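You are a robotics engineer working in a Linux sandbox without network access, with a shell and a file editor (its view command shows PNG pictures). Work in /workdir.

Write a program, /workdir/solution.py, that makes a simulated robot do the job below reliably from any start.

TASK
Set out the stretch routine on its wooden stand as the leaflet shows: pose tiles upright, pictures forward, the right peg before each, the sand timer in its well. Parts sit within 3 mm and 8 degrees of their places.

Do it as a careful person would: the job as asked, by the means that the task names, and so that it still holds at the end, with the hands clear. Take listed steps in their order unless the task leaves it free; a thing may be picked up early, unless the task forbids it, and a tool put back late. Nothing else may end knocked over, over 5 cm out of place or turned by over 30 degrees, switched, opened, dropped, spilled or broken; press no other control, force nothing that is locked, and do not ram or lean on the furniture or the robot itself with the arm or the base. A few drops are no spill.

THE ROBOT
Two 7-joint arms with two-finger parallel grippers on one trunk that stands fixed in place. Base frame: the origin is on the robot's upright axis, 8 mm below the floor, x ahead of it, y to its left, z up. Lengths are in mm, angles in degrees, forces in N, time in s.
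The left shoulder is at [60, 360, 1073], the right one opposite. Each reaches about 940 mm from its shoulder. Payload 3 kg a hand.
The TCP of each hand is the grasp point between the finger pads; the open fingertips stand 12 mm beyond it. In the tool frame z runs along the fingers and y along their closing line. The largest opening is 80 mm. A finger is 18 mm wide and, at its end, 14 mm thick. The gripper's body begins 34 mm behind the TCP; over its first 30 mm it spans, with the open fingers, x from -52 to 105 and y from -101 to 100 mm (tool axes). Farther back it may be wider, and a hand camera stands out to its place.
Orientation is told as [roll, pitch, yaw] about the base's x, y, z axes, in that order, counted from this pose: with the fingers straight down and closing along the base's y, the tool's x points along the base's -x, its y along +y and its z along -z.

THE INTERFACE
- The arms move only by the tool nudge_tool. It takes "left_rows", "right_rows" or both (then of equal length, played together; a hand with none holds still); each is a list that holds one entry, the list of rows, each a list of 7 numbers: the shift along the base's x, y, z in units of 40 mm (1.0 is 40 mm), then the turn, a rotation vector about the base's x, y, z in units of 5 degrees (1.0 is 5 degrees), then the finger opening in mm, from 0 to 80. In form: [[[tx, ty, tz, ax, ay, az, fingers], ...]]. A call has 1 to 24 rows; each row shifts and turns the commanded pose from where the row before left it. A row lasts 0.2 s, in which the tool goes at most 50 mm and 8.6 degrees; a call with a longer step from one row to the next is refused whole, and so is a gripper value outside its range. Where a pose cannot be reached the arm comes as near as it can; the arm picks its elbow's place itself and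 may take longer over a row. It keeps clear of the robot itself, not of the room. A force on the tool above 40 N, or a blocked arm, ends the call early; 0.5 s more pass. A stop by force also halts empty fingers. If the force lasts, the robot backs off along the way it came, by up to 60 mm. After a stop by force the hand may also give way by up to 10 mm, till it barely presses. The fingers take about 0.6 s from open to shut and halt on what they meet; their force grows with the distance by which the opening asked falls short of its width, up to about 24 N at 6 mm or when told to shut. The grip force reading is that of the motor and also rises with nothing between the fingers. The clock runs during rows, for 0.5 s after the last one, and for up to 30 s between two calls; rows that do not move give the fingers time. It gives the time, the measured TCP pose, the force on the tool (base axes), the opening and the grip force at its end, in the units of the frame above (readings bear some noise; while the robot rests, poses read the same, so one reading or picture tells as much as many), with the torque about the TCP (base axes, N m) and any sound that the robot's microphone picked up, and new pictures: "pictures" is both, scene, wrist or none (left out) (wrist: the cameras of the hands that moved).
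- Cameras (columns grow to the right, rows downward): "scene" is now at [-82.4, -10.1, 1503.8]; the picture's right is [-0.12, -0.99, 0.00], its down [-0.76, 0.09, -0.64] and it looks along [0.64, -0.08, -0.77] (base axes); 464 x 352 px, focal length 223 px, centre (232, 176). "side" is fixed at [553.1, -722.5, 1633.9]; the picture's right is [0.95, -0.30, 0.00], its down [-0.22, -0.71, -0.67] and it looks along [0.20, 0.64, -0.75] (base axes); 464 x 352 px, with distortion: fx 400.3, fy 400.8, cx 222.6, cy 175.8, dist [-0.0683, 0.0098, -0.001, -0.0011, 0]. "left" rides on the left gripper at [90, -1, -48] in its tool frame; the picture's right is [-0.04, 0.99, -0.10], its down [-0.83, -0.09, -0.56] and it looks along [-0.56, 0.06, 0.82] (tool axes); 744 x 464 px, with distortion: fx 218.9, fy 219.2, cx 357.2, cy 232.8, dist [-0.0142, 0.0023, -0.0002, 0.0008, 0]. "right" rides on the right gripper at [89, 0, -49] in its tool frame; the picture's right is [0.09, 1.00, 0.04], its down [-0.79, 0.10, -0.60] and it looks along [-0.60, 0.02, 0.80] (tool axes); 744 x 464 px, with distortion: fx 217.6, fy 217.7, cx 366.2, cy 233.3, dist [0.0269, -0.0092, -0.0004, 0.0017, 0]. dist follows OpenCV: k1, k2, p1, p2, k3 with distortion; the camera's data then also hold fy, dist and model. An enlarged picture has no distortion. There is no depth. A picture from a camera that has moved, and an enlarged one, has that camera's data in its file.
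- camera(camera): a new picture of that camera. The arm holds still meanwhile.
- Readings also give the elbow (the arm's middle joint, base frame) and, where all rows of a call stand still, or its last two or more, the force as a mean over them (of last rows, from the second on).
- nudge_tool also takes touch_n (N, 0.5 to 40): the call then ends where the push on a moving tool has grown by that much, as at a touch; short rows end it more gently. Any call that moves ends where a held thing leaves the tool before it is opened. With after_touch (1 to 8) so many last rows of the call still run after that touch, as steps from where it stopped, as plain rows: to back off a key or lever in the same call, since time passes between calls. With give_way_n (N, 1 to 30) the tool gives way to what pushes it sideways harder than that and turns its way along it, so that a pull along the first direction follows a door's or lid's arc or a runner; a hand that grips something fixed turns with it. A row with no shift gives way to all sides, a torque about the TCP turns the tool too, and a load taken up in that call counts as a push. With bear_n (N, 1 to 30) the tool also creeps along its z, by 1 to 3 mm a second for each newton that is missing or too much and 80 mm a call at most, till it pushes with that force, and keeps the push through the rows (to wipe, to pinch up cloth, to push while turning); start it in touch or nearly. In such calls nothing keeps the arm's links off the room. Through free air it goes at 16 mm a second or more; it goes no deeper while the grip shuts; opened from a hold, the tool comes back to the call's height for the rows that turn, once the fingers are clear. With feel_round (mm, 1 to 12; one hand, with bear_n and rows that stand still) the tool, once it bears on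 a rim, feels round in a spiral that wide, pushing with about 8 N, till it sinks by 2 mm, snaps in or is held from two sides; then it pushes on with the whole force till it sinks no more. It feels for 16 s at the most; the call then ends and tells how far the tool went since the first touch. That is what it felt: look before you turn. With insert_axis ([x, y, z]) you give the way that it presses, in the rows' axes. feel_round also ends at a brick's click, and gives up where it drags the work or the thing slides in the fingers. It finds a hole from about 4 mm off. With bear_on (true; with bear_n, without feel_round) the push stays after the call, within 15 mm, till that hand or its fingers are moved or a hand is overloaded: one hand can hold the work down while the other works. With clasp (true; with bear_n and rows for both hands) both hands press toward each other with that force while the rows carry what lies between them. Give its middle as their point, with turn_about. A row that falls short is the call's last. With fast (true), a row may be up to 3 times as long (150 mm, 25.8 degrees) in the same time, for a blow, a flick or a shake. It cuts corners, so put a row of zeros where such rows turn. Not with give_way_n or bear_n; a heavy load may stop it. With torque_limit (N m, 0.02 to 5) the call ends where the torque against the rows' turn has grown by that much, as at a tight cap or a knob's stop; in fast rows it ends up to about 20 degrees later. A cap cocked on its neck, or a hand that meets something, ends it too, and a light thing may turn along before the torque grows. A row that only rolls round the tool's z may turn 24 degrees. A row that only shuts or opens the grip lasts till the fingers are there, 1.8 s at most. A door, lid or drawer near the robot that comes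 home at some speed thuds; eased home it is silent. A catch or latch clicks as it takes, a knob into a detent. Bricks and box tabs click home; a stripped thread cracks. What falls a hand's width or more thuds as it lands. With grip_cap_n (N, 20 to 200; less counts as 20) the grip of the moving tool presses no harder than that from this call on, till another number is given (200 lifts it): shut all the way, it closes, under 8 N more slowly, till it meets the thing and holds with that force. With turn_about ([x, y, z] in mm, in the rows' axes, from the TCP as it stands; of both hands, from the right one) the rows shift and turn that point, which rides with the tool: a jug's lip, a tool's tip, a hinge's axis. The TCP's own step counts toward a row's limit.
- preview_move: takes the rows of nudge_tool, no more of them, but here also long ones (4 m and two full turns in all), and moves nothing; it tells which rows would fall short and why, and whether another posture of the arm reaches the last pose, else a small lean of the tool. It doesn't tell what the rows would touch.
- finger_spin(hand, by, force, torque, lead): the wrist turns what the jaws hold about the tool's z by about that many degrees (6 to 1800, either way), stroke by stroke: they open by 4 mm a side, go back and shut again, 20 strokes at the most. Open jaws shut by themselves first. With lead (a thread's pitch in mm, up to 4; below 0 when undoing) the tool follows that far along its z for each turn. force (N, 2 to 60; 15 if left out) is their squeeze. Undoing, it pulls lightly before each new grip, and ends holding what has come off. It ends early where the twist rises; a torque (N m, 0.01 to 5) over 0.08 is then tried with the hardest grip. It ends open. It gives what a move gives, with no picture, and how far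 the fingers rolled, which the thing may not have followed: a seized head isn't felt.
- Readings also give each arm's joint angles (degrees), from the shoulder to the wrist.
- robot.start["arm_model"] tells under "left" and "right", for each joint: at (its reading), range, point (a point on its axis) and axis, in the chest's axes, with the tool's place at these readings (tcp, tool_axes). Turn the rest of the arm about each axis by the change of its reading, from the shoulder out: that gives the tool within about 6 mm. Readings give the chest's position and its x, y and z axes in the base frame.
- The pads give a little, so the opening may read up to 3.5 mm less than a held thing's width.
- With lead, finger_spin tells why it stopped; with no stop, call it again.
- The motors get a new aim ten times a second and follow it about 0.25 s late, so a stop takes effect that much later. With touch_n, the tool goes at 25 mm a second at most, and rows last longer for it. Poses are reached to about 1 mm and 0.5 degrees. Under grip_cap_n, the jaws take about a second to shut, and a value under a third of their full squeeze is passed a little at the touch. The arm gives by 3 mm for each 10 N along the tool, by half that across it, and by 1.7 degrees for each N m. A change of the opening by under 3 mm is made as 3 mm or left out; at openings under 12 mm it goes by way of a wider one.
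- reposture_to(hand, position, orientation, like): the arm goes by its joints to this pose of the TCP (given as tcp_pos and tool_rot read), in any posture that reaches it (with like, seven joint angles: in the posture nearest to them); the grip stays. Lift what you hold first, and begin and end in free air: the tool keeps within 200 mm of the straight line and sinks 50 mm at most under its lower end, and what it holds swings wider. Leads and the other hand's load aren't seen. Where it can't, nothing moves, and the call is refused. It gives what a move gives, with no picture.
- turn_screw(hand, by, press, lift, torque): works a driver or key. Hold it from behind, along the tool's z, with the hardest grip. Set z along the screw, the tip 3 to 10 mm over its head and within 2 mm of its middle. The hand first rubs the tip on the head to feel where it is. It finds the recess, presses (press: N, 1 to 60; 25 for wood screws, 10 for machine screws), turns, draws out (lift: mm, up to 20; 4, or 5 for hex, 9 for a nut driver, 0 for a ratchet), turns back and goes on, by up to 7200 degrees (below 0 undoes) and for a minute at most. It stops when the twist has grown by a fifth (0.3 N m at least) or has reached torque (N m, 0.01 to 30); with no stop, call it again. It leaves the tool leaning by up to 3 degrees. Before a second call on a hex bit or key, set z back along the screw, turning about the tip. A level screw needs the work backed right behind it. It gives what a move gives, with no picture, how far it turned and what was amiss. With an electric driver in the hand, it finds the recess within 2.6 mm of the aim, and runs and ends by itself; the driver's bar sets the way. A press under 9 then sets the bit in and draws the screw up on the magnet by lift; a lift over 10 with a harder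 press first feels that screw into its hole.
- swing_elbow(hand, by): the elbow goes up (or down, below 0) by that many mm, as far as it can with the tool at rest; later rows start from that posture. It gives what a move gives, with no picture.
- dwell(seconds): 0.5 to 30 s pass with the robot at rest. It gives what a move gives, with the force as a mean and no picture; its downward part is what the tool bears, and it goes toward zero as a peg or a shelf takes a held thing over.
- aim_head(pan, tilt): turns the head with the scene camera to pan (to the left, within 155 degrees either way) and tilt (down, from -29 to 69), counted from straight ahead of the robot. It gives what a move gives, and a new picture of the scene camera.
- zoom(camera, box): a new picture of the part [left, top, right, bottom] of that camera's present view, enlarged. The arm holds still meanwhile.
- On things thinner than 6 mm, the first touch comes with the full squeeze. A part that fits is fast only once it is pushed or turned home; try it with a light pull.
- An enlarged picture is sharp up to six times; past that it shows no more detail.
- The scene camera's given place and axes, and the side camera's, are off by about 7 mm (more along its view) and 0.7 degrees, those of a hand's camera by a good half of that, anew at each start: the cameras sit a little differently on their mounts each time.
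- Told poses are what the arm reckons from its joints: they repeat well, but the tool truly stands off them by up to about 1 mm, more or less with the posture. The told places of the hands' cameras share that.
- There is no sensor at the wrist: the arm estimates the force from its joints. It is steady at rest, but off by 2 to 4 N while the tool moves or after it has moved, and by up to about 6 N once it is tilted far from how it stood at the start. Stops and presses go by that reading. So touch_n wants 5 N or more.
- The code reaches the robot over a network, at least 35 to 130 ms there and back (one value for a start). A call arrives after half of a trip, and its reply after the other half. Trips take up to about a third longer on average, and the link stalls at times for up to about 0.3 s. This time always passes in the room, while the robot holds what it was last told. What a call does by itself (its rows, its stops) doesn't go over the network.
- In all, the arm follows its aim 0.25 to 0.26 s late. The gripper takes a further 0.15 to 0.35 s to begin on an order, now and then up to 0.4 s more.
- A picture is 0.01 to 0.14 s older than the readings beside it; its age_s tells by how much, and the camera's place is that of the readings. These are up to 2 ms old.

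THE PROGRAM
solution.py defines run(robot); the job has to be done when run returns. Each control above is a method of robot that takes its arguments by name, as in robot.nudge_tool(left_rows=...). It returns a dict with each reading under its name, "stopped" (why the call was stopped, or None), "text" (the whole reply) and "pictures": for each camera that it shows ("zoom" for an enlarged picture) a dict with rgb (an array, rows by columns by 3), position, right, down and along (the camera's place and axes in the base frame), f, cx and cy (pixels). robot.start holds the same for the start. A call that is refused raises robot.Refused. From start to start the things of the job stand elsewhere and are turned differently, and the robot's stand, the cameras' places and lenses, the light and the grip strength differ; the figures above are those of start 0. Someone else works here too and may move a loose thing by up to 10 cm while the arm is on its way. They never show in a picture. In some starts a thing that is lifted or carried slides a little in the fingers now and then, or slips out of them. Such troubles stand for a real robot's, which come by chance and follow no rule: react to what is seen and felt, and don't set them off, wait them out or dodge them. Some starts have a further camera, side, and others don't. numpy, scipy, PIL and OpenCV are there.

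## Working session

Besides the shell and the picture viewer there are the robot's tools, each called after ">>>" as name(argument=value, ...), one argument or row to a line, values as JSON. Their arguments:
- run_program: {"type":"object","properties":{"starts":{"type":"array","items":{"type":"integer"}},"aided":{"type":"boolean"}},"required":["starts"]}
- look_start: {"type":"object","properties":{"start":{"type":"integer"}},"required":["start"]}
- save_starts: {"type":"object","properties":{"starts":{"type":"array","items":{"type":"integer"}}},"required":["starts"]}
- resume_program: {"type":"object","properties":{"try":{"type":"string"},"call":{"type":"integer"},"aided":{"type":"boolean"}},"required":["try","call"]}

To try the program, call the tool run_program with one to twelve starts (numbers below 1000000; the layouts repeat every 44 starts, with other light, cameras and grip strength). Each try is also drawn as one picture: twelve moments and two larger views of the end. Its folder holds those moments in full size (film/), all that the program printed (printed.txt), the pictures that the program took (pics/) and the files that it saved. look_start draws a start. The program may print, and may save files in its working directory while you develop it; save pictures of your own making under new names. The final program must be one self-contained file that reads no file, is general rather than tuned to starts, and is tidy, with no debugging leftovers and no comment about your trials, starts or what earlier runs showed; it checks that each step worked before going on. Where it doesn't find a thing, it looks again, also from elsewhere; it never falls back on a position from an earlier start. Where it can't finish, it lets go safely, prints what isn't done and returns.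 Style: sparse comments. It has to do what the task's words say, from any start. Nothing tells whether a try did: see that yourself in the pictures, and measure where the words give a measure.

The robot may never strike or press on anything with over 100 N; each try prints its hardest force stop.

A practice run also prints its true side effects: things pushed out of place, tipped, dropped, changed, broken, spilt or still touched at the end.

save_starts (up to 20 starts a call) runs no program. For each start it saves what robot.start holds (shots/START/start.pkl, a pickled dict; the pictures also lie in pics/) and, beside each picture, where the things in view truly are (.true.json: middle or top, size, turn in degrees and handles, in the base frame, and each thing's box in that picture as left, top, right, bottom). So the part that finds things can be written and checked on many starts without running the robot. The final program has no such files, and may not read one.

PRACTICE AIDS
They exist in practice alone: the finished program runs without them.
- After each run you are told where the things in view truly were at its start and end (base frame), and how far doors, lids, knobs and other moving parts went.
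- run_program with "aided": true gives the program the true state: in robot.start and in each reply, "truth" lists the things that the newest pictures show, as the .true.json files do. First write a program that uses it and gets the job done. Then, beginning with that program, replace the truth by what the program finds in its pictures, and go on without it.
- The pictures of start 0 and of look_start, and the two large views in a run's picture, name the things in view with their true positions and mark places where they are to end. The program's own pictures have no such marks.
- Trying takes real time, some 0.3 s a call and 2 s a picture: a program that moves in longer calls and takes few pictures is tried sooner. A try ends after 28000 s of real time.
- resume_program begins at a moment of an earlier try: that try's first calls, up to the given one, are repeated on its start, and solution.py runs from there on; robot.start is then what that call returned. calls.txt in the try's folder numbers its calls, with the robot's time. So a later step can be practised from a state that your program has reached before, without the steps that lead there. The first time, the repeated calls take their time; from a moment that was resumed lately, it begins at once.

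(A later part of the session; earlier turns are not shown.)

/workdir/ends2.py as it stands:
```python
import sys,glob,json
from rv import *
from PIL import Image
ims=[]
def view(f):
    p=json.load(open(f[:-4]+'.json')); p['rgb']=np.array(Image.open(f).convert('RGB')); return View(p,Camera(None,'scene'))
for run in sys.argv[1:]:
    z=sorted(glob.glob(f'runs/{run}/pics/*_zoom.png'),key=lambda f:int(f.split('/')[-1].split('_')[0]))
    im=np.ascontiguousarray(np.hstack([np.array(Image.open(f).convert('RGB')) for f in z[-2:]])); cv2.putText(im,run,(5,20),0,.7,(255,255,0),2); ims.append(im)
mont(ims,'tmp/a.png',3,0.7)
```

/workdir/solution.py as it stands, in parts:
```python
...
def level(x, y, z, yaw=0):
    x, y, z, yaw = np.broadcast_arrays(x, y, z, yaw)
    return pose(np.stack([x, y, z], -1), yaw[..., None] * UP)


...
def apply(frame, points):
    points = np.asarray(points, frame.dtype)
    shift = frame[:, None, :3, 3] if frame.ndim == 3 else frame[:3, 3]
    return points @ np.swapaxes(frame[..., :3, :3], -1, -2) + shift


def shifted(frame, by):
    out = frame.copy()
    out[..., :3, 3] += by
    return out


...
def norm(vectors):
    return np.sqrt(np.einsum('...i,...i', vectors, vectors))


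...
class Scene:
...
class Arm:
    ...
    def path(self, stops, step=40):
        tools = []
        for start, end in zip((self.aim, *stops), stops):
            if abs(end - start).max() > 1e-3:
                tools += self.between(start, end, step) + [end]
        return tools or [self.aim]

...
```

>>> run_program(
  starts=[201,202,203,204,205,206,207,209,210,211,212,213],
)

```text
start 201: the program ran to its end; ended at 1312 s after 743 calls; force stops 0; side effects: none; picture: runs/033_start201/film.png
truly, at the start (base frame, mm): cobra pose tile middle [842.0, 122.0, 843.0], turned 83.0 degrees; left twist pose tile middle [844.0, -386.0, 843.0], turned 83.0 degrees; right twist pose tile middle [904.0, 115.0, 843.0], turned 83.0 degrees; half plank pose tile middle [780.0, 130.0, 843.0], turned 85.0 degrees; child pose tile middle [719.0, 137.0, 843.0], turned -97.0 degrees; down dog pose tile middle [659.0, -364.0, 843.0], turned 83.0 degrees; tall kneeling pose tile middle [782.0, -378.0, 843.0], turned 83.0 degrees; side bend pose tile middle [721.0, -371.0, 843.0], turned 83.0 degrees; breath peg middle [670.0, -174.0, 825.0], turned 23.0 degrees; breath peg middle [679.0, -91.0, 825.0], turned -97.0 degrees; breath peg middle [665.0, -216.0, 825.0], turned -87.0 degrees; breath peg middle [695.0, 79.0, 821.0], turned -82.0 degrees; breath peg middle [689.0, -8.0, 825.0], turned 28.0 degrees; breath peg middle [660.0, -258.0, 825.0], turned -60.0 degrees; breath peg middle [684.0, -49.0, 825.0], turned 26.0 degrees; breath peg middle [674.0, -133.0, 825.0], turned -97.0 degrees
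truly, at the end (base frame, mm): cobra pose tile middle [900.0, 7.0, 876.0], turned -97.0 degrees; left twist pose tile middle [891.0, -66.0, 876.0], turned -98.0 degrees; right twist pose tile middle [882.0, -139.0, 876.0], turned -98.0 degrees; half plank pose tile middle [873.0, -213.0, 876.0], turned -97.0 degrees; child pose tile middle [836.0, 15.0, 848.0], turned -97.0 degrees; down dog pose tile middle [827.0, -58.0, 848.0], turned -96.0 degrees; tall kneeling pose tile middle [818.0, -131.0, 848.0], turned -97.0 degrees; side bend pose tile middle [810.0, -205.0, 848.0], turned -97.0 degrees; breath peg middle [795.0, -55.0, 831.0], turned 9.0 degrees; breath peg middle [859.0, -62.0, 859.0], turned -99.0 degrees; breath peg middle [787.0, -128.0, 831.0], turned -71.0 degrees; breath peg middle [842.0, -209.0, 859.0], turned -89.0 degrees; breath peg middle [804.0, 19.0, 831.0], turned 25.0 degrees; breath peg middle [778.0, -202.0, 831.0], turned -43.0 degrees; breath peg middle [851.0, -135.0, 859.0], turned 28.0 degrees; breath peg middle [868.0, 12.0, 859.0], turned -110.0 degrees
the yellow tile has slipped out of the fingers
the yellow tile has slipped out of the fingers
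the white sand timer could not be lifted safely

start 202: the program ran to its end; ended at 952 s after 602 calls; force stops 0; side effects: none; picture: runs/033_start202/film.png
truly, at the start (base frame, mm): cobra pose tile middle [683.0, -312.0, 844.0], turned -90.0 degrees; left twist pose tile middle [749.0, 192.0, 844.0], turned -90.0 degrees; right twist pose tile middle [807.0, -313.0, 844.0], turned -90.0 degrees; half plank pose tile middle [625.0, 193.0, 844.0], turned -90.0 degrees; child pose tile middle [745.0, -312.0, 844.0], turned -90.0 degrees; down dog pose tile middle [811.0, 191.0, 844.0], turned -90.0 degrees; tall kneeling pose tile middle [687.0, 192.0, 844.0], turned -90.0 degrees; side bend pose tile middle [621.0, -311.0, 844.0], turned -90.0 degrees; breath peg middle [657.0, 76.0, 812.0], turned 84.0 degrees; breath peg middle [611.0, -38.0, 826.0], turned -90.0 degrees; breath peg middle [610.0, -164.0, 826.0], turned -90.0 degrees; breath peg middle [640.0, 122.0, 822.0], turned -136.0 degrees; breath peg middle [649.0, -111.0, 812.0], turned -91.0 degrees; breath peg middle [610.0, -206.0, 826.0], turned -90.0 degrees; breath peg middle [612.0, 4.0, 826.0], turned -90.0 degrees; breath peg middle [611.0, -80.0, 826.0], turned -90.0 degrees
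truly, at the end (base frame, mm): cobra pose tile middle [819.0, 85.0, 877.0], turned -90.0 degrees; left twist pose tile middle [819.0, 11.0, 877.0], turned -90.0 degrees; right twist pose tile middle [818.0, -63.0, 877.0], turned -91.0 degrees; half plank pose tile middle [818.0, -138.0, 877.0], turned -90.0 degrees; child pose tile middle [755.0, 85.0, 849.0], turned -90.0 degrees; down dog pose tile middle [755.0, 10.0, 849.0], turned -89.0 degrees; tall kneeling pose tile middle [754.0, -63.0, 849.0], turned -90.0 degrees; side bend pose tile middle [754.0, -137.0, 849.0], turned -90.0 degrees; breath peg middle [722.0, -137.0, 832.0], turned 165.0 degrees; breath peg middle [787.0, 10.0, 860.0], turned -91.0 degrees; breath peg middle [722.0, -63.0, 832.0], turned -90.0 degrees; breath peg middle [786.0, -137.0, 860.0], turned -130.0 degrees; breath peg middle [723.0, 85.0, 832.0], turned -135.0 degrees; breath peg middle [722.0, 11.0, 832.0], turned -90.0 degrees; breath peg middle [786.0, -63.0, 860.0], turned -90.0 degrees; breath peg middle [787.0, 84.0, 860.0], turned -90.0 degrees

start 203: the program ran to its end; ended at 996 s after 611 calls; force stops 0; side effects: none; picture: runs/033_start203/film.png
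truly, at the start (base frame, mm): cobra pose tile middle [743.0, -223.0, 856.0], turned -87.0 degrees; left twist pose tile middle [779.0, 283.0, 856.0], turned -87.0 degrees; right twist pose tile middle [867.0, -217.0, 856.0], turned -87.0 degrees; half plank pose tile middle [655.0, 277.0, 856.0], turned -87.0 degrees; child pose tile middle [805.0, -220.0, 856.0], turned -87.0 degrees; down dog pose tile middle [841.0, 287.0, 856.0], turned -87.0 degrees; tall kneeling pose tile middle [717.0, 280.0, 856.0], turned -87.0 degrees; side bend pose tile middle [682.0, -227.0, 856.0], turned -87.0 degrees; breath peg middle [651.0, 129.0, 838.0], turned -87.0 degrees; breath peg middle [655.0, 45.0, 838.0], turned -87.0 degrees; breath peg middle [662.0, -80.0, 838.0], turned -87.0 degrees; breath peg middle [680.0, 165.0, 834.0], turned 159.0 degrees; breath peg middle [660.0, -39.0, 838.0], turned -87.0 degrees; breath peg middle [706.0, -149.0, 824.0], turned -77.0 degrees; breath peg middle [653.0, 87.0, 838.0], turned -87.0 degrees; breath peg middle [657.0, 3.0, 838.0], turned -87.0 degrees
truly, at the end (base frame, mm): cobra pose tile middle [855.0, 180.0, 889.0], turned -87.0 degrees; left twist pose tile middle [859.0, 106.0, 889.0], turned -87.0 degrees; right twist pose tile middle [863.0, 33.0, 889.0], turned -87.0 degrees; half plank pose tile middle [867.0, -41.0, 889.0], turned -86.0 degrees; child pose tile middle [791.0, 177.0, 861.0], turned -87.0 degrees; down dog pose tile middle [795.0, 103.0, 861.0], turned -86.0 degrees; tall kneeling pose tile middle [799.0, 29.0, 861.0], turned -87.0 degrees; side bend pose tile middle [803.0, -44.0, 861.0], turned -87.0 degrees; breath peg middle [763.0, 101.0, 844.0], turned -86.0 degrees; breath peg middle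 [827.0, 105.0, 872.0], turned -84.0 degrees; breath peg middle [767.0, 27.0, 844.0], turned -87.0 degrees; breath peg middle [835.0, -43.0, 872.0], turned 157.0 degrees; breath peg middle [759.0, 175.0, 844.0], turned -100.0 degrees; breath peg middle [771.0, -47.0, 844.0], turned -87.0 degrees; breath peg middle [831.0, 31.0, 872.0], turned -84.0 degrees; breath peg middle [823.0, 178.0, 872.0], turned -65.0 degrees
the purple tile has slipped out of the fingers

start 204: the program ran to its end; ended at 861 s after 504 calls; force stops 0; side effects: none; picture: runs/033_start204/film.png
truly, at the start (base frame, mm): cobra pose tile middle [608.0, -171.0, 856.0], turned 89.0 degrees; left twist pose tile middle [806.0, 329.0, 856.0], turned 88.0 degrees; right twist pose tile middle [682.0, 332.0, 856.0], turned -91.0 degrees; half plank pose tile middle [670.0, -172.0, 856.0], turned -91.0 degrees; child pose tile middle [620.0, 333.0, 856.0], turned 89.0 degrees; down dog pose tile middle [732.0, -174.0, 856.0], turned -91.0 degrees; tall kneeling pose tile middle [744.0, 330.0, 856.0], turned -91.0 degrees; side bend pose tile middle [794.0, -175.0, 856.0], turned 89.0 degrees; breath peg middle [604.0, 187.0, 838.0], turned -91.0 degrees; breath peg middle [602.0, 103.0, 838.0], turned -91.0 degrees; breath peg middle [599.0, -23.0, 838.0], turned -91.0 degrees; breath peg middle [599.0, 261.0, 834.0], turned 81.0 degrees; breath peg middle [600.0, 19.0, 838.0], turned -91.0 degrees; breath peg middle [576.0, -113.0, 834.0], turned -98.0 degrees; breath peg middle [603.0, 145.0, 838.0], turned 29.0 degrees; breath peg middle [601.0, 61.0, 838.0], turned -91.0 degrees
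truly, at the end (base frame, mm): cobra pose tile middle [813.0, 221.0, 889.0], turned -91.0 degrees; left twist pose tile middle [810.0, 148.0, 889.0], turned -91.0 degrees; right twist pose tile middle [809.0, 74.0, 889.0], turned -92.0 degrees; half plank pose tile middle [807.0, 0.0, 889.0], turned -91.0 degrees; child pose tile middle [748.0, 223.0, 861.0], turned -91.0 degrees; down dog pose tile middle [746.0, 149.0, 861.0], turned -92.0 degrees; tall kneeling pose tile middle [745.0, 76.0, 861.0], turned -91.0 degrees; side bend pose tile middle [743.0, 2.0, 861.0], turned -91.0 degrees; breath peg middle [711.0, 2.0, 844.0], turned -91.0 degrees; breath peg middle [713.0, 76.0, 844.0], turned -91.0 degrees; breath peg middle [778.0, 149.0, 872.0], turned -91.0 degrees; breath peg middle [716.0, 224.0, 844.0], turned 80.0 degrees; breath peg middle [775.0, 0.0, 872.0], turned -93.0 degrees; breath peg middle [780.0, 223.0, 872.0], turned -101.0 degrees; breath peg middle [776.0, 74.0, 872.0], turned 29.0 degrees; breath peg middle [714.0, 150.0, 844.0], turned -92.0 degrees
truly, parts that move: middle bench drawer slides from 0 (shut) to 360 (open) mm: 0 at the start, 0 to 0 on the way, 0 at the end

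start 205: the program ran to its end; ended at 1320 s after 781 calls; force stops 0; side effects: none; picture: runs/033_start205/film.png
truly, at the start (base frame, mm): cobra pose tile middle [876.0, 128.0, 850.0], turned 88.0 degrees; left twist pose tile middle [814.0, 131.0, 850.0], turned 87.0 degrees; right twist pose tile middle [752.0, 134.0, 850.0], turned 87.0 degrees; half plank pose tile middle [691.0, 137.0, 850.0], turned 87.0 degrees; child pose tile middle [788.0, -372.0, 850.0], turned 87.0 degrees; down dog pose tile middle [850.0, -376.0, 850.0], turned 87.0 degrees; tall kneeling pose tile middle [664.0, -366.0, 850.0], turned 87.0 degrees; side bend pose tile middle [726.0, -369.0, 850.0], turned -93.0 degrees; breath peg middle [641.0, 37.0, 818.0], turned 87.0 degrees; breath peg middle [667.0, -93.0, 832.0], turned -93.0 degrees; breath peg middle [660.0, -219.0, 832.0], turned 96.0 degrees; breath peg middle [658.0, -260.0, 832.0], turned 45.0 degrees; breath peg middle [662.0, -177.0, 832.0], turned -93.0 degrees; breath peg middle [655.0, 81.0, 828.0], turned -160.0 degrees; breath peg middle [669.0, -51.0, 832.0], turned -6.0 degrees; breath peg middle [664.0, -135.0, 832.0], turned -87.0 degrees
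truly, at the end (base frame, mm): cobra pose tile middle [879.0, 21.0, 883.0], turned -93.0 degrees; left twist pose tile middle [876.0, -54.0, 883.0], turned -93.0 degrees; right twist pose tile middle [872.0, -128.0, 883.0], turned -94.0 degrees; half plank pose tile middle [868.0, -201.0, 883.0], turned -93.0 degrees; child pose tile middle [815.0, 24.0, 855.0], turned -93.0 degrees; down dog pose tile middle [812.0, -50.0, 855.0], turned -92.0 degrees; tall kneeling pose tile middle [808.0, -124.0, 855.0], turned -93.0 degrees; side bend pose tile middle [805.0, -198.0, 855.0], turned -93.0 degrees; breath peg middle [772.0, -196.0, 838.0], turned 27.0 degrees; breath peg middle [839.0, -126.0, 866.0], turned -78.0 degrees; breath peg middle [776.0, -122.0, 838.0], turned 112.0 degrees; breath peg middle [783.0, 26.0, 838.0], turned 88.0 degrees; breath peg middle [836.0, -199.0, 866.0], turned -80.0 degrees; breath peg middle [780.0, -48.0, 838.0], turned -162.0 degrees; breath peg middle [844.0, -51.0, 866.0], turned -6.0 degrees; breath peg middle [847.0, 22.0, 866.0], turned -84.0 degrees
the orange tile has slipped out of the fingers

start 206: the program ran to its end; ended at 804 s after 497 calls; force stops 0; side effects: none; picture: runs/033_start206/film.png
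truly, at the start (base frame, mm): cobra pose tile middle [795.0, 376.0, 851.0], turned 95.0 degrees; left twist pose tile middle [763.0, -130.0, 851.0], turned -87.0 degrees; right twist pose tile middle [671.0, 369.0, 851.0], turned 93.0 degrees; half plank pose tile middle [611.0, -143.0, 848.0], turned -74.0 degrees; child pose tile middle [733.0, 373.0, 851.0], turned -87.0 degrees; down dog pose tile middle [609.0, 365.0, 851.0], turned 93.0 degrees; tall kneeling pose tile middle [701.0, -134.0, 851.0], turned -87.0 degrees; side bend pose tile middle [825.0, -127.0, 851.0], turned -87.0 degrees; breath peg middle [618.0, 8.0, 833.0], turned 149.0 degrees; breath peg middle [611.0, 134.0, 833.0], turned -87.0 degrees; breath peg middle [606.0, 218.0, 833.0], turned -94.0 degrees; breath peg middle [630.0, 281.0, 829.0], turned -64.0 degrees; breath peg middle [638.0, -29.0, 833.0], turned 174.0 degrees; breath peg middle [613.0, 92.0, 833.0], turned -154.0 degrees; breath peg middle [608.0, 176.0, 833.0], turned -87.0 degrees; breath peg middle [616.0, 50.0, 833.0], turned 81.0 degrees
truly, at the end (base frame, mm): cobra pose tile middle [810.0, 270.0, 884.0], turned -87.0 degrees; left twist pose tile middle [815.0, 196.0, 884.0], turned -86.0 degrees; right twist pose tile middle [819.0, 122.0, 884.0], turned -86.0 degrees; half plank pose tile middle [823.0, 49.0, 884.0], turned -86.0 degrees; child pose tile middle [746.0, 267.0, 856.0], turned -86.0 degrees; down dog pose tile middle [751.0, 192.0, 856.0], turned -86.0 degrees; tall kneeling pose tile middle [755.0, 119.0, 856.0], turned -86.0 degrees; side bend pose tile middle [760.0, 45.0, 856.0], turned -86.0 degrees; breath peg middle [778.0, 268.0, 867.0], turned 150.0 degrees; breath peg middle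 [783.0, 194.0, 867.0], turned -101.0 degrees; breath peg middle [723.0, 117.0, 839.0], turned -95.0 degrees; breath peg middle [792.0, 47.0, 867.0], turned -86.0 degrees; breath peg middle [714.0, 265.0, 839.0], turned -178.0 degrees; breath peg middle [719.0, 190.0, 839.0], turned -155.0 degrees; breath peg middle [787.0, 120.0, 867.0], turned -101.0 degrees; breath peg middle [727.0, 43.0, 839.0], turned 95.0 degrees

start 207: the program ran to its end; ended at 1111 s after 633 calls; force stops 0; side effects: none; picture: runs/033_start207/film.png
truly, at the start (base frame, mm): cobra pose tile middle [732.0, -239.0, 857.0], turned -83.0 degrees; left twist pose tile middle [734.0, 269.0, 857.0], turned -83.0 degrees; right twist pose tile middle [855.0, -225.0, 857.0], turned -83.0 degrees; half plank pose tile middle [611.0, 254.0, 857.0], turned -83.0 degrees; child pose tile middle [793.0, -232.0, 857.0], turned -83.0 degrees; down dog pose tile middle [796.0, 276.0, 857.0], turned -83.0 degrees; tall kneeling pose tile middle [673.0, 261.0, 857.0], turned -83.0 degrees; side bend pose tile middle [670.0, -246.0, 857.0], turned -83.0 degrees; breath peg middle [589.0, 135.0, 835.0], turned -117.0 degrees; breath peg middle [626.0, 23.0, 839.0], turned -83.0 degrees; breath peg middle [641.0, -102.0, 839.0], turned -83.0 degrees; breath peg middle [619.0, 195.0, 835.0], turned -26.0 degrees; breath peg middle [636.0, -60.0, 839.0], turned -83.0 degrees; breath peg middle [646.0, -144.0, 839.0], turned -83.0 degrees; breath peg middle [621.0, 65.0, 839.0], turned -83.0 degrees; breath peg middle [667.0, -9.0, 824.0], turned -82.0 degrees
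truly, at the end (base frame, mm): cobra pose tile middle [818.0, 171.0, 890.0], turned -84.0 degrees; left twist pose tile middle [826.0, 97.0, 890.0], turned -84.0 degrees; right twist pose tile middle [834.0, 24.0, 890.0], turned -83.0 degrees; half plank pose tile middle [843.0, -50.0, 890.0], turned -83.0 degrees; child pose tile middle [753.0, 163.0, 862.0], turned -83.0 degrees; down dog pose tile middle [763.0, 90.0, 862.0], turned -83.0 degrees; tall kneeling pose tile middle [771.0, 16.0, 862.0], turned -83.0 degrees; side bend pose tile middle [780.0, -57.0, 862.0], turned -82.0 degrees; breath peg middle [730.0, 86.0, 845.0], turned -114.0 degrees; breath peg middle [739.0, 13.0, 845.0], turned -83.0 degrees; breath peg middle [794.0, 93.0, 873.0], turned -80.0 degrees; breath peg middle [811.0, -54.0, 873.0], turned -17.0 degrees; breath peg middle [722.0, 159.0, 845.0], turned -84.0 degrees; breath peg middle [786.0, 167.0, 873.0], turned -69.0 degrees; breath peg middle [802.0, 20.0, 873.0], turned -70.0 degrees; breath peg middle [748.0, -61.0, 845.0], turned -23.0 degrees
the yellow tile has slipped out of the fingers
the white sand timer does not seem to be where it was

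start 209: the program ran to its end; ended at 1027 s after 633 calls; force stops 0; side effects: none; picture: runs/033_start209/film.png
truly, at the start (base frame, mm): cobra pose tile middle [784.0, -193.0, 855.0], turned -93.0 degrees; left twist pose tile middle [871.0, 308.0, 855.0], turned -93.0 degrees; right twist pose tile middle [908.0, -199.0, 855.0], turned -93.0 degrees; half plank pose tile middle [747.0, 314.0, 855.0], turned -93.0 degrees; child pose tile middle [846.0, -196.0, 855.0], turned -93.0 degrees; down dog pose tile middle [933.0, 304.0, 855.0], turned -93.0 degrees; tall kneeling pose tile middle [809.0, 311.0, 855.0], turned -93.0 degrees; side bend pose tile middle [722.0, -190.0, 855.0], turned -93.0 degrees; breath peg middle [728.0, 168.0, 837.0], turned -93.0 degrees; breath peg middle [724.0, 84.0, 837.0], turned -93.0 degrees; breath peg middle [717.0, -42.0, 837.0], turned -93.0 degrees; breath peg middle [730.0, 210.0, 837.0], turned -93.0 degrees; breath peg middle [719.0, 0.0, 837.0], turned -93.0 degrees; breath peg middle [744.0, -128.0, 833.0], turned -131.0 degrees; breath peg middle [726.0, 126.0, 837.0], turned -93.0 degrees; breath peg middle [721.0, 42.0, 837.0], turned -93.0 degrees
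truly, at the end (base frame, mm): cobra pose tile middle [934.0, 198.0, 888.0], turned -92.0 degrees; left twist pose tile middle [931.0, 125.0, 888.0], turned -92.0 degrees; right twist pose tile middle [929.0, 51.0, 888.0], turned -92.0 degrees; half plank pose tile middle [926.0, -23.0, 888.0], turned -93.0 degrees; child pose tile middle [871.0, 200.0, 860.0], turned -91.0 degrees; down dog pose tile middle [868.0, 127.0, 860.0], turned -92.0 degrees; tall kneeling pose tile middle [865.0, 53.0, 860.0], turned -92.0 degrees; side bend pose tile middle [862.0, -21.0, 860.0], turned -93.0 degrees; breath peg middle [830.0, -20.0, 843.0], turned -88.0 degrees; breath peg middle [897.0, 52.0, 871.0], turned -107.0 degrees; breath peg middle [900.0, 126.0, 871.0], turned -91.0 degrees; breath peg middle [838.0, 202.0, 843.0], turned -138.0 degrees; breath peg middle [894.0, -22.0, 871.0], turned -77.0 degrees; breath peg middle [902.0, 199.0, 871.0], turned -134.0 degrees; breath peg middle [833.0, 54.0, 843.0], turned -107.0 degrees; breath peg middle [836.0, 128.0, 843.0], turned -98.0 degrees

start 210: the program ran to its end; ended at 827 s after 512 calls; force stops 0; side effects: none; picture: runs/033_start210/film.png
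truly, at the start (base frame, mm): cobra pose tile middle [769.0, -333.0, 838.0], turned 90.0 degrees; left twist pose tile middle [555.0, -329.0, 835.0], turned -95.0 degrees; right twist pose tile middle [553.0, 179.0, 835.0], turned -82.0 degrees; half plank pose tile middle [642.0, 170.0, 838.0], turned -90.0 degrees; child pose tile middle [766.0, 171.0, 838.0], turned 90.0 degrees; down dog pose tile middle [645.0, -334.0, 838.0], turned -90.0 degrees; tall kneeling pose tile middle [704.0, 170.0, 838.0], turned -90.0 degrees; side bend pose tile middle [707.0, -334.0, 838.0], turned -90.0 degrees; breath peg middle [569.0, -61.0, 820.0], turned 3.0 degrees; breath peg middle [570.0, -103.0, 820.0], turned 50.0 degrees; breath peg middle [569.0, 23.0, 820.0], turned -174.0 degrees; breath peg middle [570.0, -229.0, 820.0], turned -64.0 degrees; breath peg middle [570.0, -145.0, 820.0], turned 110.0 degrees; breath peg middle [569.0, -19.0, 820.0], turned -50.0 degrees; breath peg middle [569.0, 65.0, 820.0], turned 165.0 degrees; breath peg middle [570.0, -187.0, 820.0], turned -106.0 degrees
truly, at the end (base frame, mm): cobra pose tile middle [775.0, 65.0, 871.0], turned -90.0 degrees; left twist pose tile middle [776.0, -10.0, 871.0], turned -91.0 degrees; right twist pose tile middle [776.0, -84.0, 871.0], turned -90.0 degrees; half plank pose tile middle [777.0, -158.0, 871.0], turned -90.0 degrees; child pose tile middle [711.0, 64.0, 843.0], turned -89.0 degrees; down dog pose tile middle [712.0, -10.0, 843.0], turned -90.0 degrees; tall kneeling pose tile middle [713.0, -84.0, 843.0], turned -90.0 degrees; side bend pose tile middle [713.0, -158.0, 843.0], turned -90.0 degrees; breath peg middle [743.0, 64.0, 854.0], turned 4.0 degrees; breath peg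 middle [744.0, -10.0, 854.0], turned 50.0 degrees; breath peg middle [744.0, -84.0, 854.0], turned -173.0 degrees; breath peg middle [679.0, 63.0, 826.0], turned -65.0 degrees; breath peg middle [745.0, -158.0, 854.0], turned 124.0 degrees; breath peg middle [680.0, -10.0, 826.0], turned -49.0 degrees; breath peg middle [680.0, -84.0, 826.0], turned 151.0 degrees; breath peg middle [681.0, -159.0, 826.0], turned -78.0 degrees

start 211: the program ran to its end; ended at 986 s after 597 calls; force stops 0; side effects: none; picture: runs/033_start211/film.png
truly, at the start (base frame, mm): cobra pose tile middle [714.0, 270.0, 853.0], turned -88.0 degrees; left twist pose tile middle [790.0, -232.0, 853.0], turned 92.0 degrees; right twist pose tile middle [652.0, 268.0, 853.0], turned -88.0 degrees; half plank pose tile middle [776.0, 272.0, 853.0], turned -89.0 degrees; child pose tile middle [590.0, 267.0, 853.0], turned 92.0 degrees; down dog pose tile middle [604.0, -237.0, 853.0], turned 92.0 degrees; tall kneeling pose tile middle [728.0, -234.0, 853.0], turned -88.0 degrees; side bend pose tile middle [666.0, -236.0, 853.0], turned 92.0 degrees; breath peg middle [582.0, 119.0, 835.0], turned -88.0 degrees; breath peg middle [584.0, 35.0, 835.0], turned -88.0 degrees; breath peg middle [589.0, -133.0, 835.0], turned -100.0 degrees; breath peg middle [588.0, -91.0, 835.0], turned -157.0 degrees; breath peg middle [587.0, -49.0, 835.0], turned -88.0 degrees; breath peg middle [596.0, 182.0, 835.0], turned -136.0 degrees; breath peg middle [583.0, 77.0, 835.0], turned -161.0 degrees; breath peg middle [586.0, -7.0, 835.0], turned 53.0 degrees
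truly, at the end (base frame, mm): cobra pose tile middle [788.0, 165.0, 886.0], turned -88.0 degrees; left twist pose tile middle [790.0, 90.0, 886.0], turned -89.0 degrees; right twist pose tile middle [792.0, 17.0, 886.0], turned -88.0 degrees; half plank pose tile middle [794.0, -57.0, 886.0], turned -89.0 degrees; child pose tile middle [724.0, 163.0, 858.0], turned -88.0 degrees; down dog pose tile middle [726.0, 89.0, 858.0], turned -88.0 degrees; tall kneeling pose tile middle [728.0, 15.0, 858.0], turned -89.0 degrees; side bend pose tile middle [730.0, -58.0, 858.0], turned -89.0 degrees; breath peg middle [694.0, 88.0, 841.0], turned -91.0 degrees; breath peg middle [758.0, 90.0, 869.0], turned -86.0 degrees; breath peg middle [760.0, 16.0, 869.0], turned -99.0 degrees; breath peg middle [762.0, -58.0, 869.0], turned -158.0 degrees; breath peg middle [692.0, 162.0, 841.0], turned -84.0 degrees; breath peg middle [698.0, -60.0, 841.0], turned -133.0 degrees; breath peg middle [696.0, 15.0, 841.0], turned -161.0 degrees; breath peg middle [756.0, 164.0, 869.0], turned 55.0 degrees
the red peg does not seem to be where it was

start 212: the program ran to its end; ended at 1452 s after 897 calls; force stops 0; side effects: none; picture: runs/033_start212/film.png
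truly, at the start (base frame, mm): cobra pose tile middle [906.0, 178.0, 847.0], turned -93.0 degrees; left twist pose tile middle [813.0, -321.0, 847.0], turned 87.0 degrees; right twist pose tile middle [782.0, 186.0, 847.0], turned -93.0 degrees; half plank pose tile middle [751.0, -317.0, 847.0], turned 87.0 degrees; child pose tile middle [844.0, 182.0, 847.0], turned 87.0 degrees; down dog pose tile middle [690.0, -313.0, 847.0], turned 87.0 degrees; tall kneeling pose tile middle [720.0, 190.0, 847.0], turned -93.0 degrees; side bend pose tile middle [875.0, -325.0, 847.0], turned -93.0 degrees; breath peg middle [699.0, 44.0, 829.0], turned -73.0 degrees; breath peg middle [689.0, -124.0, 829.0], turned 21.0 degrees; breath peg middle [694.0, -40.0, 829.0], turned 78.0 degrees; breath peg middle [684.0, -208.0, 829.0], turned -96.0 degrees; breath peg middle [687.0, -166.0, 829.0], turned -116.0 degrees; breath peg middle [702.0, 86.0, 829.0], turned 177.0 degrees; breath peg middle [697.0, 2.0, 829.0], turned 106.0 degrees; breath peg middle [692.0, -82.0, 829.0], turned -170.0 degrees
truly, at the end (base frame, mm): cobra pose tile middle [904.0, 73.0, 880.0], turned -93.0 degrees; left twist pose tile middle [900.0, -2.0, 880.0], turned -93.0 degrees; right twist pose tile middle [897.0, -75.0, 880.0], turned -92.0 degrees; half plank pose tile middle [894.0, -149.0, 880.0], turned -93.0 degrees; child pose tile middle [840.0, 76.0, 852.0], turned -92.0 degrees; down dog pose tile middle [837.0, 1.0, 852.0], turned -93.0 degrees; tall kneeling pose tile middle [833.0, -73.0, 852.0], turned -93.0 degrees; side bend pose tile middle [830.0, -146.0, 852.0], turned -93.0 degrees; breath peg middle [872.0, 74.0, 863.0], turned -76.0 degrees; breath peg middle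 [868.0, 0.0, 863.0], turned 20.0 degrees; breath peg middle [865.0, -73.0, 863.0], turned 77.0 degrees; breath peg middle [808.0, 77.0, 835.0], turned -123.0 degrees; breath peg middle [861.0, -148.0, 863.0], turned -96.0 degrees; breath peg middle [804.0, 3.0, 835.0], turned -180.0 degrees; breath peg middle [801.0, -71.0, 835.0], turned 104.0 degrees; breath peg middle [797.0, -145.0, 835.0], turned 177.0 degrees
the black peg does not go into its seat

start 213: the program ran to its end; ended at 1287 s after 752 calls; force stops 0; side effects: none; picture: runs/033_start213/film.png
truly, at the start (base frame, mm): cobra pose tile middle [786.0, 327.0, 841.0], turned 89.0 degrees; left twist pose tile middle [899.0, -179.0, 841.0], turned 89.0 degrees; right twist pose tile middle [724.0, 329.0, 841.0], turned -90.0 degrees; half plank pose tile middle [713.0, -175.0, 841.0], turned 89.0 degrees; child pose tile middle [837.0, -178.0, 841.0], turned 89.0 degrees; down dog pose tile middle [910.0, 325.0, 841.0], turned 89.0 degrees; tall kneeling pose tile middle [848.0, 326.0, 841.0], turned -91.0 degrees; side bend pose tile middle [775.0, -177.0, 841.0], turned 89.0 degrees; breath peg middle [709.0, 224.0, 823.0], turned -18.0 degrees; breath peg middle [707.0, 98.0, 823.0], turned 6.0 degrees; breath peg middle [704.0, -28.0, 823.0], turned -82.0 degrees; breath peg middle [709.0, 182.0, 823.0], turned 178.0 degrees; breath peg middle [705.0, 14.0, 823.0], turned -91.0 degrees; breath peg middle [739.0, -114.0, 819.0], turned -130.0 degrees; breath peg middle [708.0, 140.0, 823.0], turned -91.0 degrees; breath peg middle [706.0, 56.0, 823.0], turned -91.0 degrees
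truly, at the end (base frame, mm): cobra pose tile middle [910.0, 221.0, 874.0], turned -89.0 degrees; left twist pose tile middle [911.0, 146.0, 874.0], turned -89.0 degrees; right twist pose tile middle [912.0, 72.0, 874.0], turned -89.0 degrees; half plank pose tile middle [912.0, -2.0, 874.0], turned -89.0 degrees; child pose tile middle [847.0, 220.0, 846.0], turned -89.0 degrees; down dog pose tile middle [848.0, 146.0, 846.0], turned -89.0 degrees; tall kneeling pose tile middle [848.0, 72.0, 846.0], turned -90.0 degrees; side bend pose tile middle [849.0, -2.0, 846.0], turned -90.0 degrees; breath peg middle [817.0, -2.0, 829.0], turned -44.0 degrees; breath peg middle [816.0, 72.0, 829.0], turned 7.0 degrees; breath peg middle [879.0, 146.0, 857.0], turned -82.0 degrees; breath peg middle [814.0, 220.0, 829.0], turned 165.0 degrees; breath peg middle [880.0, -2.0, 857.0], turned -77.0 degrees; breath peg middle [815.0, 145.0, 829.0], turned -130.0 degrees; breath peg middle [880.0, 72.0, 857.0], turned -104.0 degrees; breath peg middle [879.0, 220.0, 857.0], turned -91.0 degrees
the grey tile has slipped out of the fingers
the blue tile has slipped out of the fingers
```

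```bash
cd /workdir && cmp solution.py tmp/solution_033.py && echo same && python ends2.py 033_start201 033_start202 033_start203 033_start204 033_start205 033_start206 && cp tmp/a.png tmp/a1.png && python ends2.py 033_start207 033_start209 033_start210 033_start211 033_start212 033_start213 && cp tmp/a.png tmp/a2.png; for r in runs/033_*; do echo $r; cat $r/printed.txt; done
```

```text
same
runs/033_start201
the yellow tile has slipped out of the fingers
the yellow tile has slipped out of the fingers
the white sand timer could not be lifted safely
runs/033_start202
runs/033_start203
the purple tile has slipped out of the fingers
runs/033_start204
runs/033_start205
the orange tile has slipped out of the fingers
runs/033_start206
runs/033_start207
the yellow tile has slipped out of the fingers
the white sand timer does not seem to be where it was
runs/033_start209
runs/033_start210
runs/033_start211
the red peg does not seem to be where it was
runs/033_start212
the black peg does not go into its seat
runs/033_start213
the grey tile has slipped out of the fingers
the blue tile has slipped out of the fingers
```

View /workdir/tmp/a1.png

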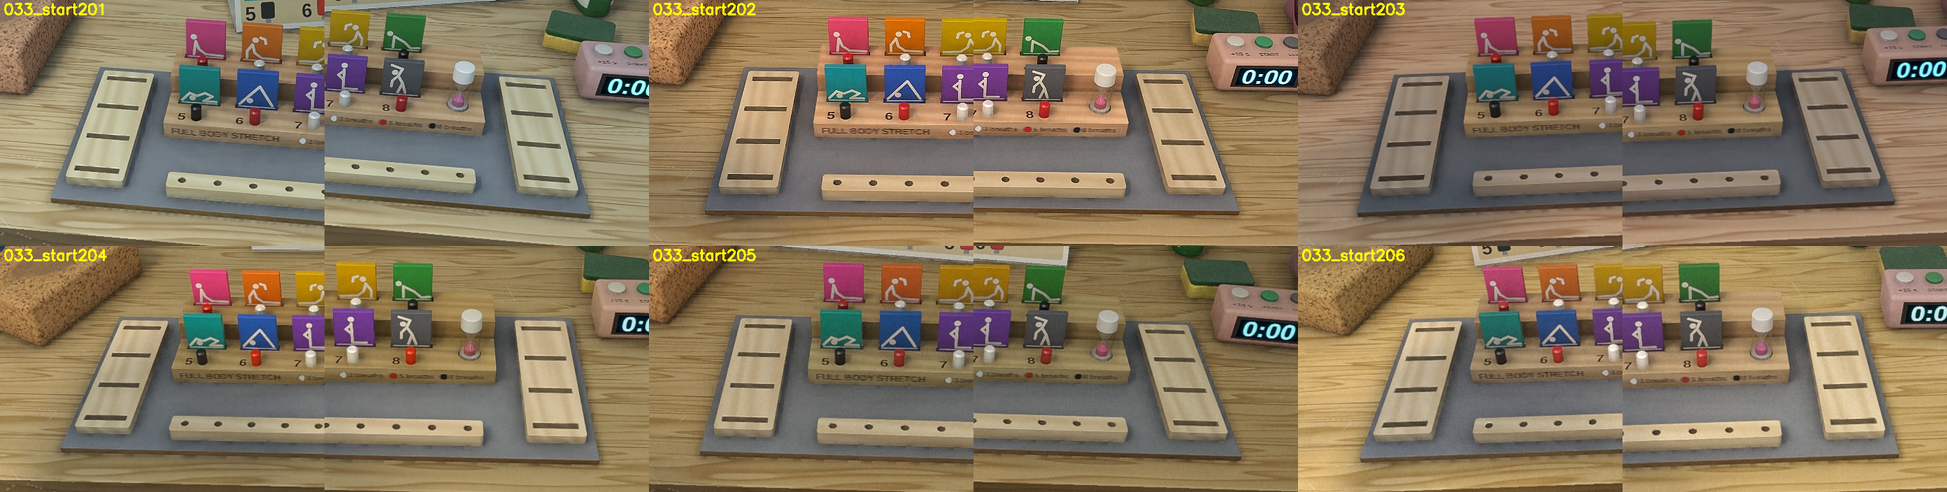

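View /workdir/tmp/a2.png

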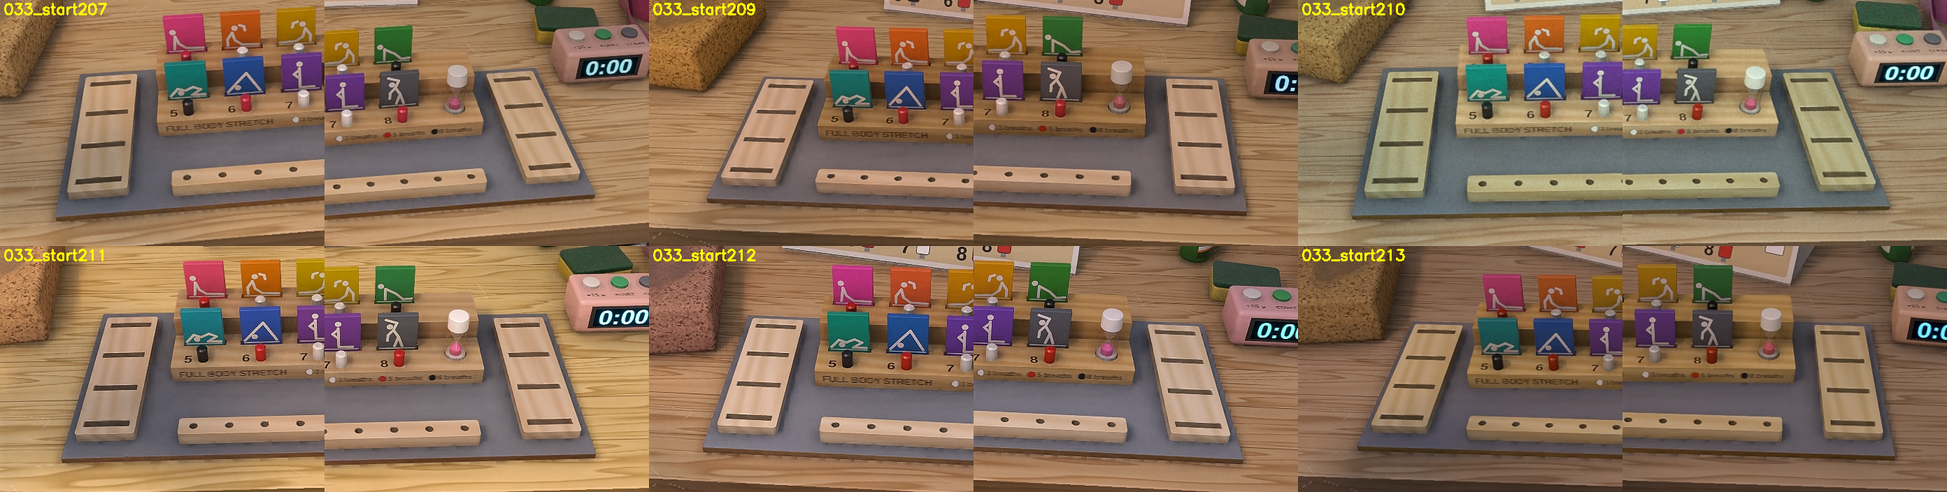

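```bash
cd /workdir && cat > tmp/t86.py <<'E'
import sys; sys.path.insert(0,'.')
import numpy as np, solution as S
D={
201:("900 7 876 -97;891 -66 876 -98;882 -139 876 -98;873 -213 876 -97;836 15 848 -97;827 -58 848 -96;818 -131 848 -97;810 -205 848 -97","795 -55 831;859 -62 859;787 -128 831;842 -209 859;804 19 831;778 -202 831;851 -135 859;868 12 859"),
202:("819 85 877 -90;819 11 877 -90;818 -63 877 -91;818 -138 877 -90;755 85 849 -90;755 10 849 -89;754 -63 849 -90;754 -137 849 -90","722 -137 832;787 10 860;722 -63 832;786 -137 860;723 85 832;722 11 832;786 -63 860;787 84 860"),
203:("855 180 889 -87;859 106 889 -87;863 33 889 -87;867 -41 889 -86;791 177 861 -87;795 103 861 -86;799 29 861 -87;803 -44 861 -87","763 101 844;827 105 872;767 27 844;835 -43 872;759 175 844;771 -47 844;831 31 872;823 178 872"),
204:("813 221 889 -91;810 148 889 -91;809 74 889 -92;807 0 889 -91;748 223 861 -91;746 149 861 -92;745 76 861 -91;743 2 861 -91","711 2 844;713 76 844;778 149 872;716 224 844;775 0 872;780 223 872;776 74 872;714 150 844"),
205:("879 21 883 -93;876 -54 883 -93;872 -128 883 -94;868 -201 883 -93;815 24 855 -93;812 -50 855 -92;808 -124 855 -93;805 -198 855 -93","772 -196 838;839 -126 866;776 -122 838;783 26 838;836 -199 866;780 -48 838;844 -51 866;847 22 866"),
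206:("810 270 884 -87;815 196 884 -86;819 122 884 -86;823 49 884 -86;746 267 856 -86;751 192 856 -86;755 119 856 -86;760 45 856 -86","778 268 867;783 194 867;723 117 839;792 47 867;714 265 839;719 190 839;787 120 867;727 43 839"),
207:("818 171 890 -84;826 97 890 -84;834 24 890 -83;843 -50 890 -83;753 163 862 -83;763 90 862 -83;771 16 862 -83;780 -57 862 -82","730 86 845;739 13 845;794 93 873;811 -54 873;722 159 845;786 167 873;802 20 873;748 -61 845"),
209:("934 198 888 -92;931 125 888 -92;929 51 888 -92;926 -23 888 -93;871 200 860 -91;868 127 860 -92;865 53 860 -92;862 -21 860 -93","830 -20 843;897 52 871;900 126 871;838 202 843;894 -22 871;902 199 871;833 54 843;836 128 843"),
210:("775 65 871 -90;776 -10 871 -91;776 -84 871 -90;777 -158 871 -90;711 64 843 -89;712 -10 843 -90;713 -84 843 -90;713 -158 843 -90","743 64 854;744 -10 854;744 -84 854;679 63 826;745 -158 854;680 -10 826;680 -84 826;681 -159 826"),
211:("788 165 886 -88;790 90 886 -89;792 17 886 -88;794 -57 886 -89;724 163 858 -88;726 89 858 -88;728 15 858 -89;730 -58 858 -89","694 88 841;758 90 869;760 16 869;762 -58 869;692 162 841;698 -60 841;696 15 841;756 164 869"),
212:("904 73 880 -93;900 -2 880 -93;897 -75 880 -92;894 -149 880 -93;840 76 852 -92;837 1 852 -93;833 -73 852 -93;830 -146 852 -93","872 74 863;868 0 863;865 -73 863;808 77 835;861 -148 863;804 3 835;801 -71 835;797 -145 835"),
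213:("910 221 874 -89;911 146 874 -89;912 72 874 -89;912 -2 874 -89;847 220 846 -89;848 146 846 -89;848 72 846 -90;849 -2 846 -90","817 -2 829;816 72 829;879 146 857;814 220 829;880 -2 857;815 145 829;880 72 857;879 220 857")}
sc=S.Scene(np.eye(4))
M=np.array([S.apply(s.pose,(0,0,36)) for s in sc.sockets[S.TILE][:8]]+[S.apply(s.pose,(0,0,17)) for s in sc.sockets[S.PEG][:8]])
def fit(A,B):
    a,b=A[:,:2]-A[:,:2].mean(0),B[:,:2]-B[:,:2].mean(0)
    t=np.degrees(np.arctan2((a[:,0]*b[:,1]-a[:,1]*b[:,0]).sum(),(a*b).sum())); R=S.level(0,0,0,t)
    return S.shifted(R,B.mean(0)-S.apply(R,A.mean(0))),t
for k,v in D.items():
    T,P=[np.array([r.split() for r in x.split(';')],float) for x in v]
    F,t=fit(M[:8],T[:,:3]); order=[np.linalg.norm(P-m,axis=1).argmin() for m in S.apply(F,M[8:])]
    B=np.vstack([T[:,:3],P[order]]); F,t=fit(M,B); e=np.linalg.norm(B-S.apply(F,M),axis=1)
    print(k,'distinct',len(set(order)),'tile %.1f mm  peg %.1f mm  yaw %.1f deg'%(e[:8].max(),e[8:].max(),abs(T[:,3]+90-t).max()))
E
python tmp/t86.py; sed -n 1,30p solution.py; grep -n -i "start [0-9]\|trial\|earlier run\|debug\|todo" solution.py
```

```text
201 distinct 8 tile 0.9 mm  peg 0.8 mm  yaw 1.2 deg
202 distinct 8 tile 0.9 mm  peg 0.8 mm  yaw 1.3 deg
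203 distinct 8 tile 0.8 mm  peg 0.6 mm  yaw 0.9 deg
204 distinct 8 tile 1.2 mm  peg 0.9 mm  yaw 0.7 deg
205 distinct 8 tile 0.9 mm  peg 1.0 mm  yaw 1.1 deg
206 distinct 8 tile 0.7 mm  peg 0.7 mm  yaw 0.6 deg
207 distinct 8 tile 0.8 mm  peg 0.7 mm  yaw 1.4 deg
209 distinct 8 tile 1.1 mm  peg 0.7 mm  yaw 1.1 deg
210 distinct 8 tile 0.7 mm  peg 0.6 mm  yaw 1.5 deg
211 distinct 8 tile 0.8 mm  peg 0.7 mm  yaw 0.5 deg
212 distinct 8 tile 0.8 mm  peg 0.8 mm  yaw 0.7 deg
213 distinct 8 tile 0.9 mm  peg 0.8 mm  yaw 0.5 deg
"""Sets out the stretch routine: pose tiles, breath pegs and sand timer on their stand.

Poses are 4 x 4 matrices in the base frame (mm, degrees). The frames of the stand and the mat
have x away from the robot, y to its left and z = 0 on the mat. A part's frame has its origin
in the middle of its foot and z along it; a tile's picture faces its -x.
"""
import itertools
from collections import Counter
from contextlib import suppress
from dataclasses import dataclass, replace

import cv2
import numpy as np
from scipy.optimize import least_squares, linear_sum_assignment
from scipy.spatial import ConvexHull
from scipy.spatial.transform import Rotation
from scipy.stats import gmean

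UP = np.array([0.0, 0.0, 1.0])
RANDOM = np.random.default_rng(0)


class Trouble(Exception):
    """A step did not work out."""


# ---------------------------------------------------------------- geometry

def pose(position=(0, 0, 0), turn=(0, 0, 0)):
    """One pose or many, from positions and rotation vectors."""
```

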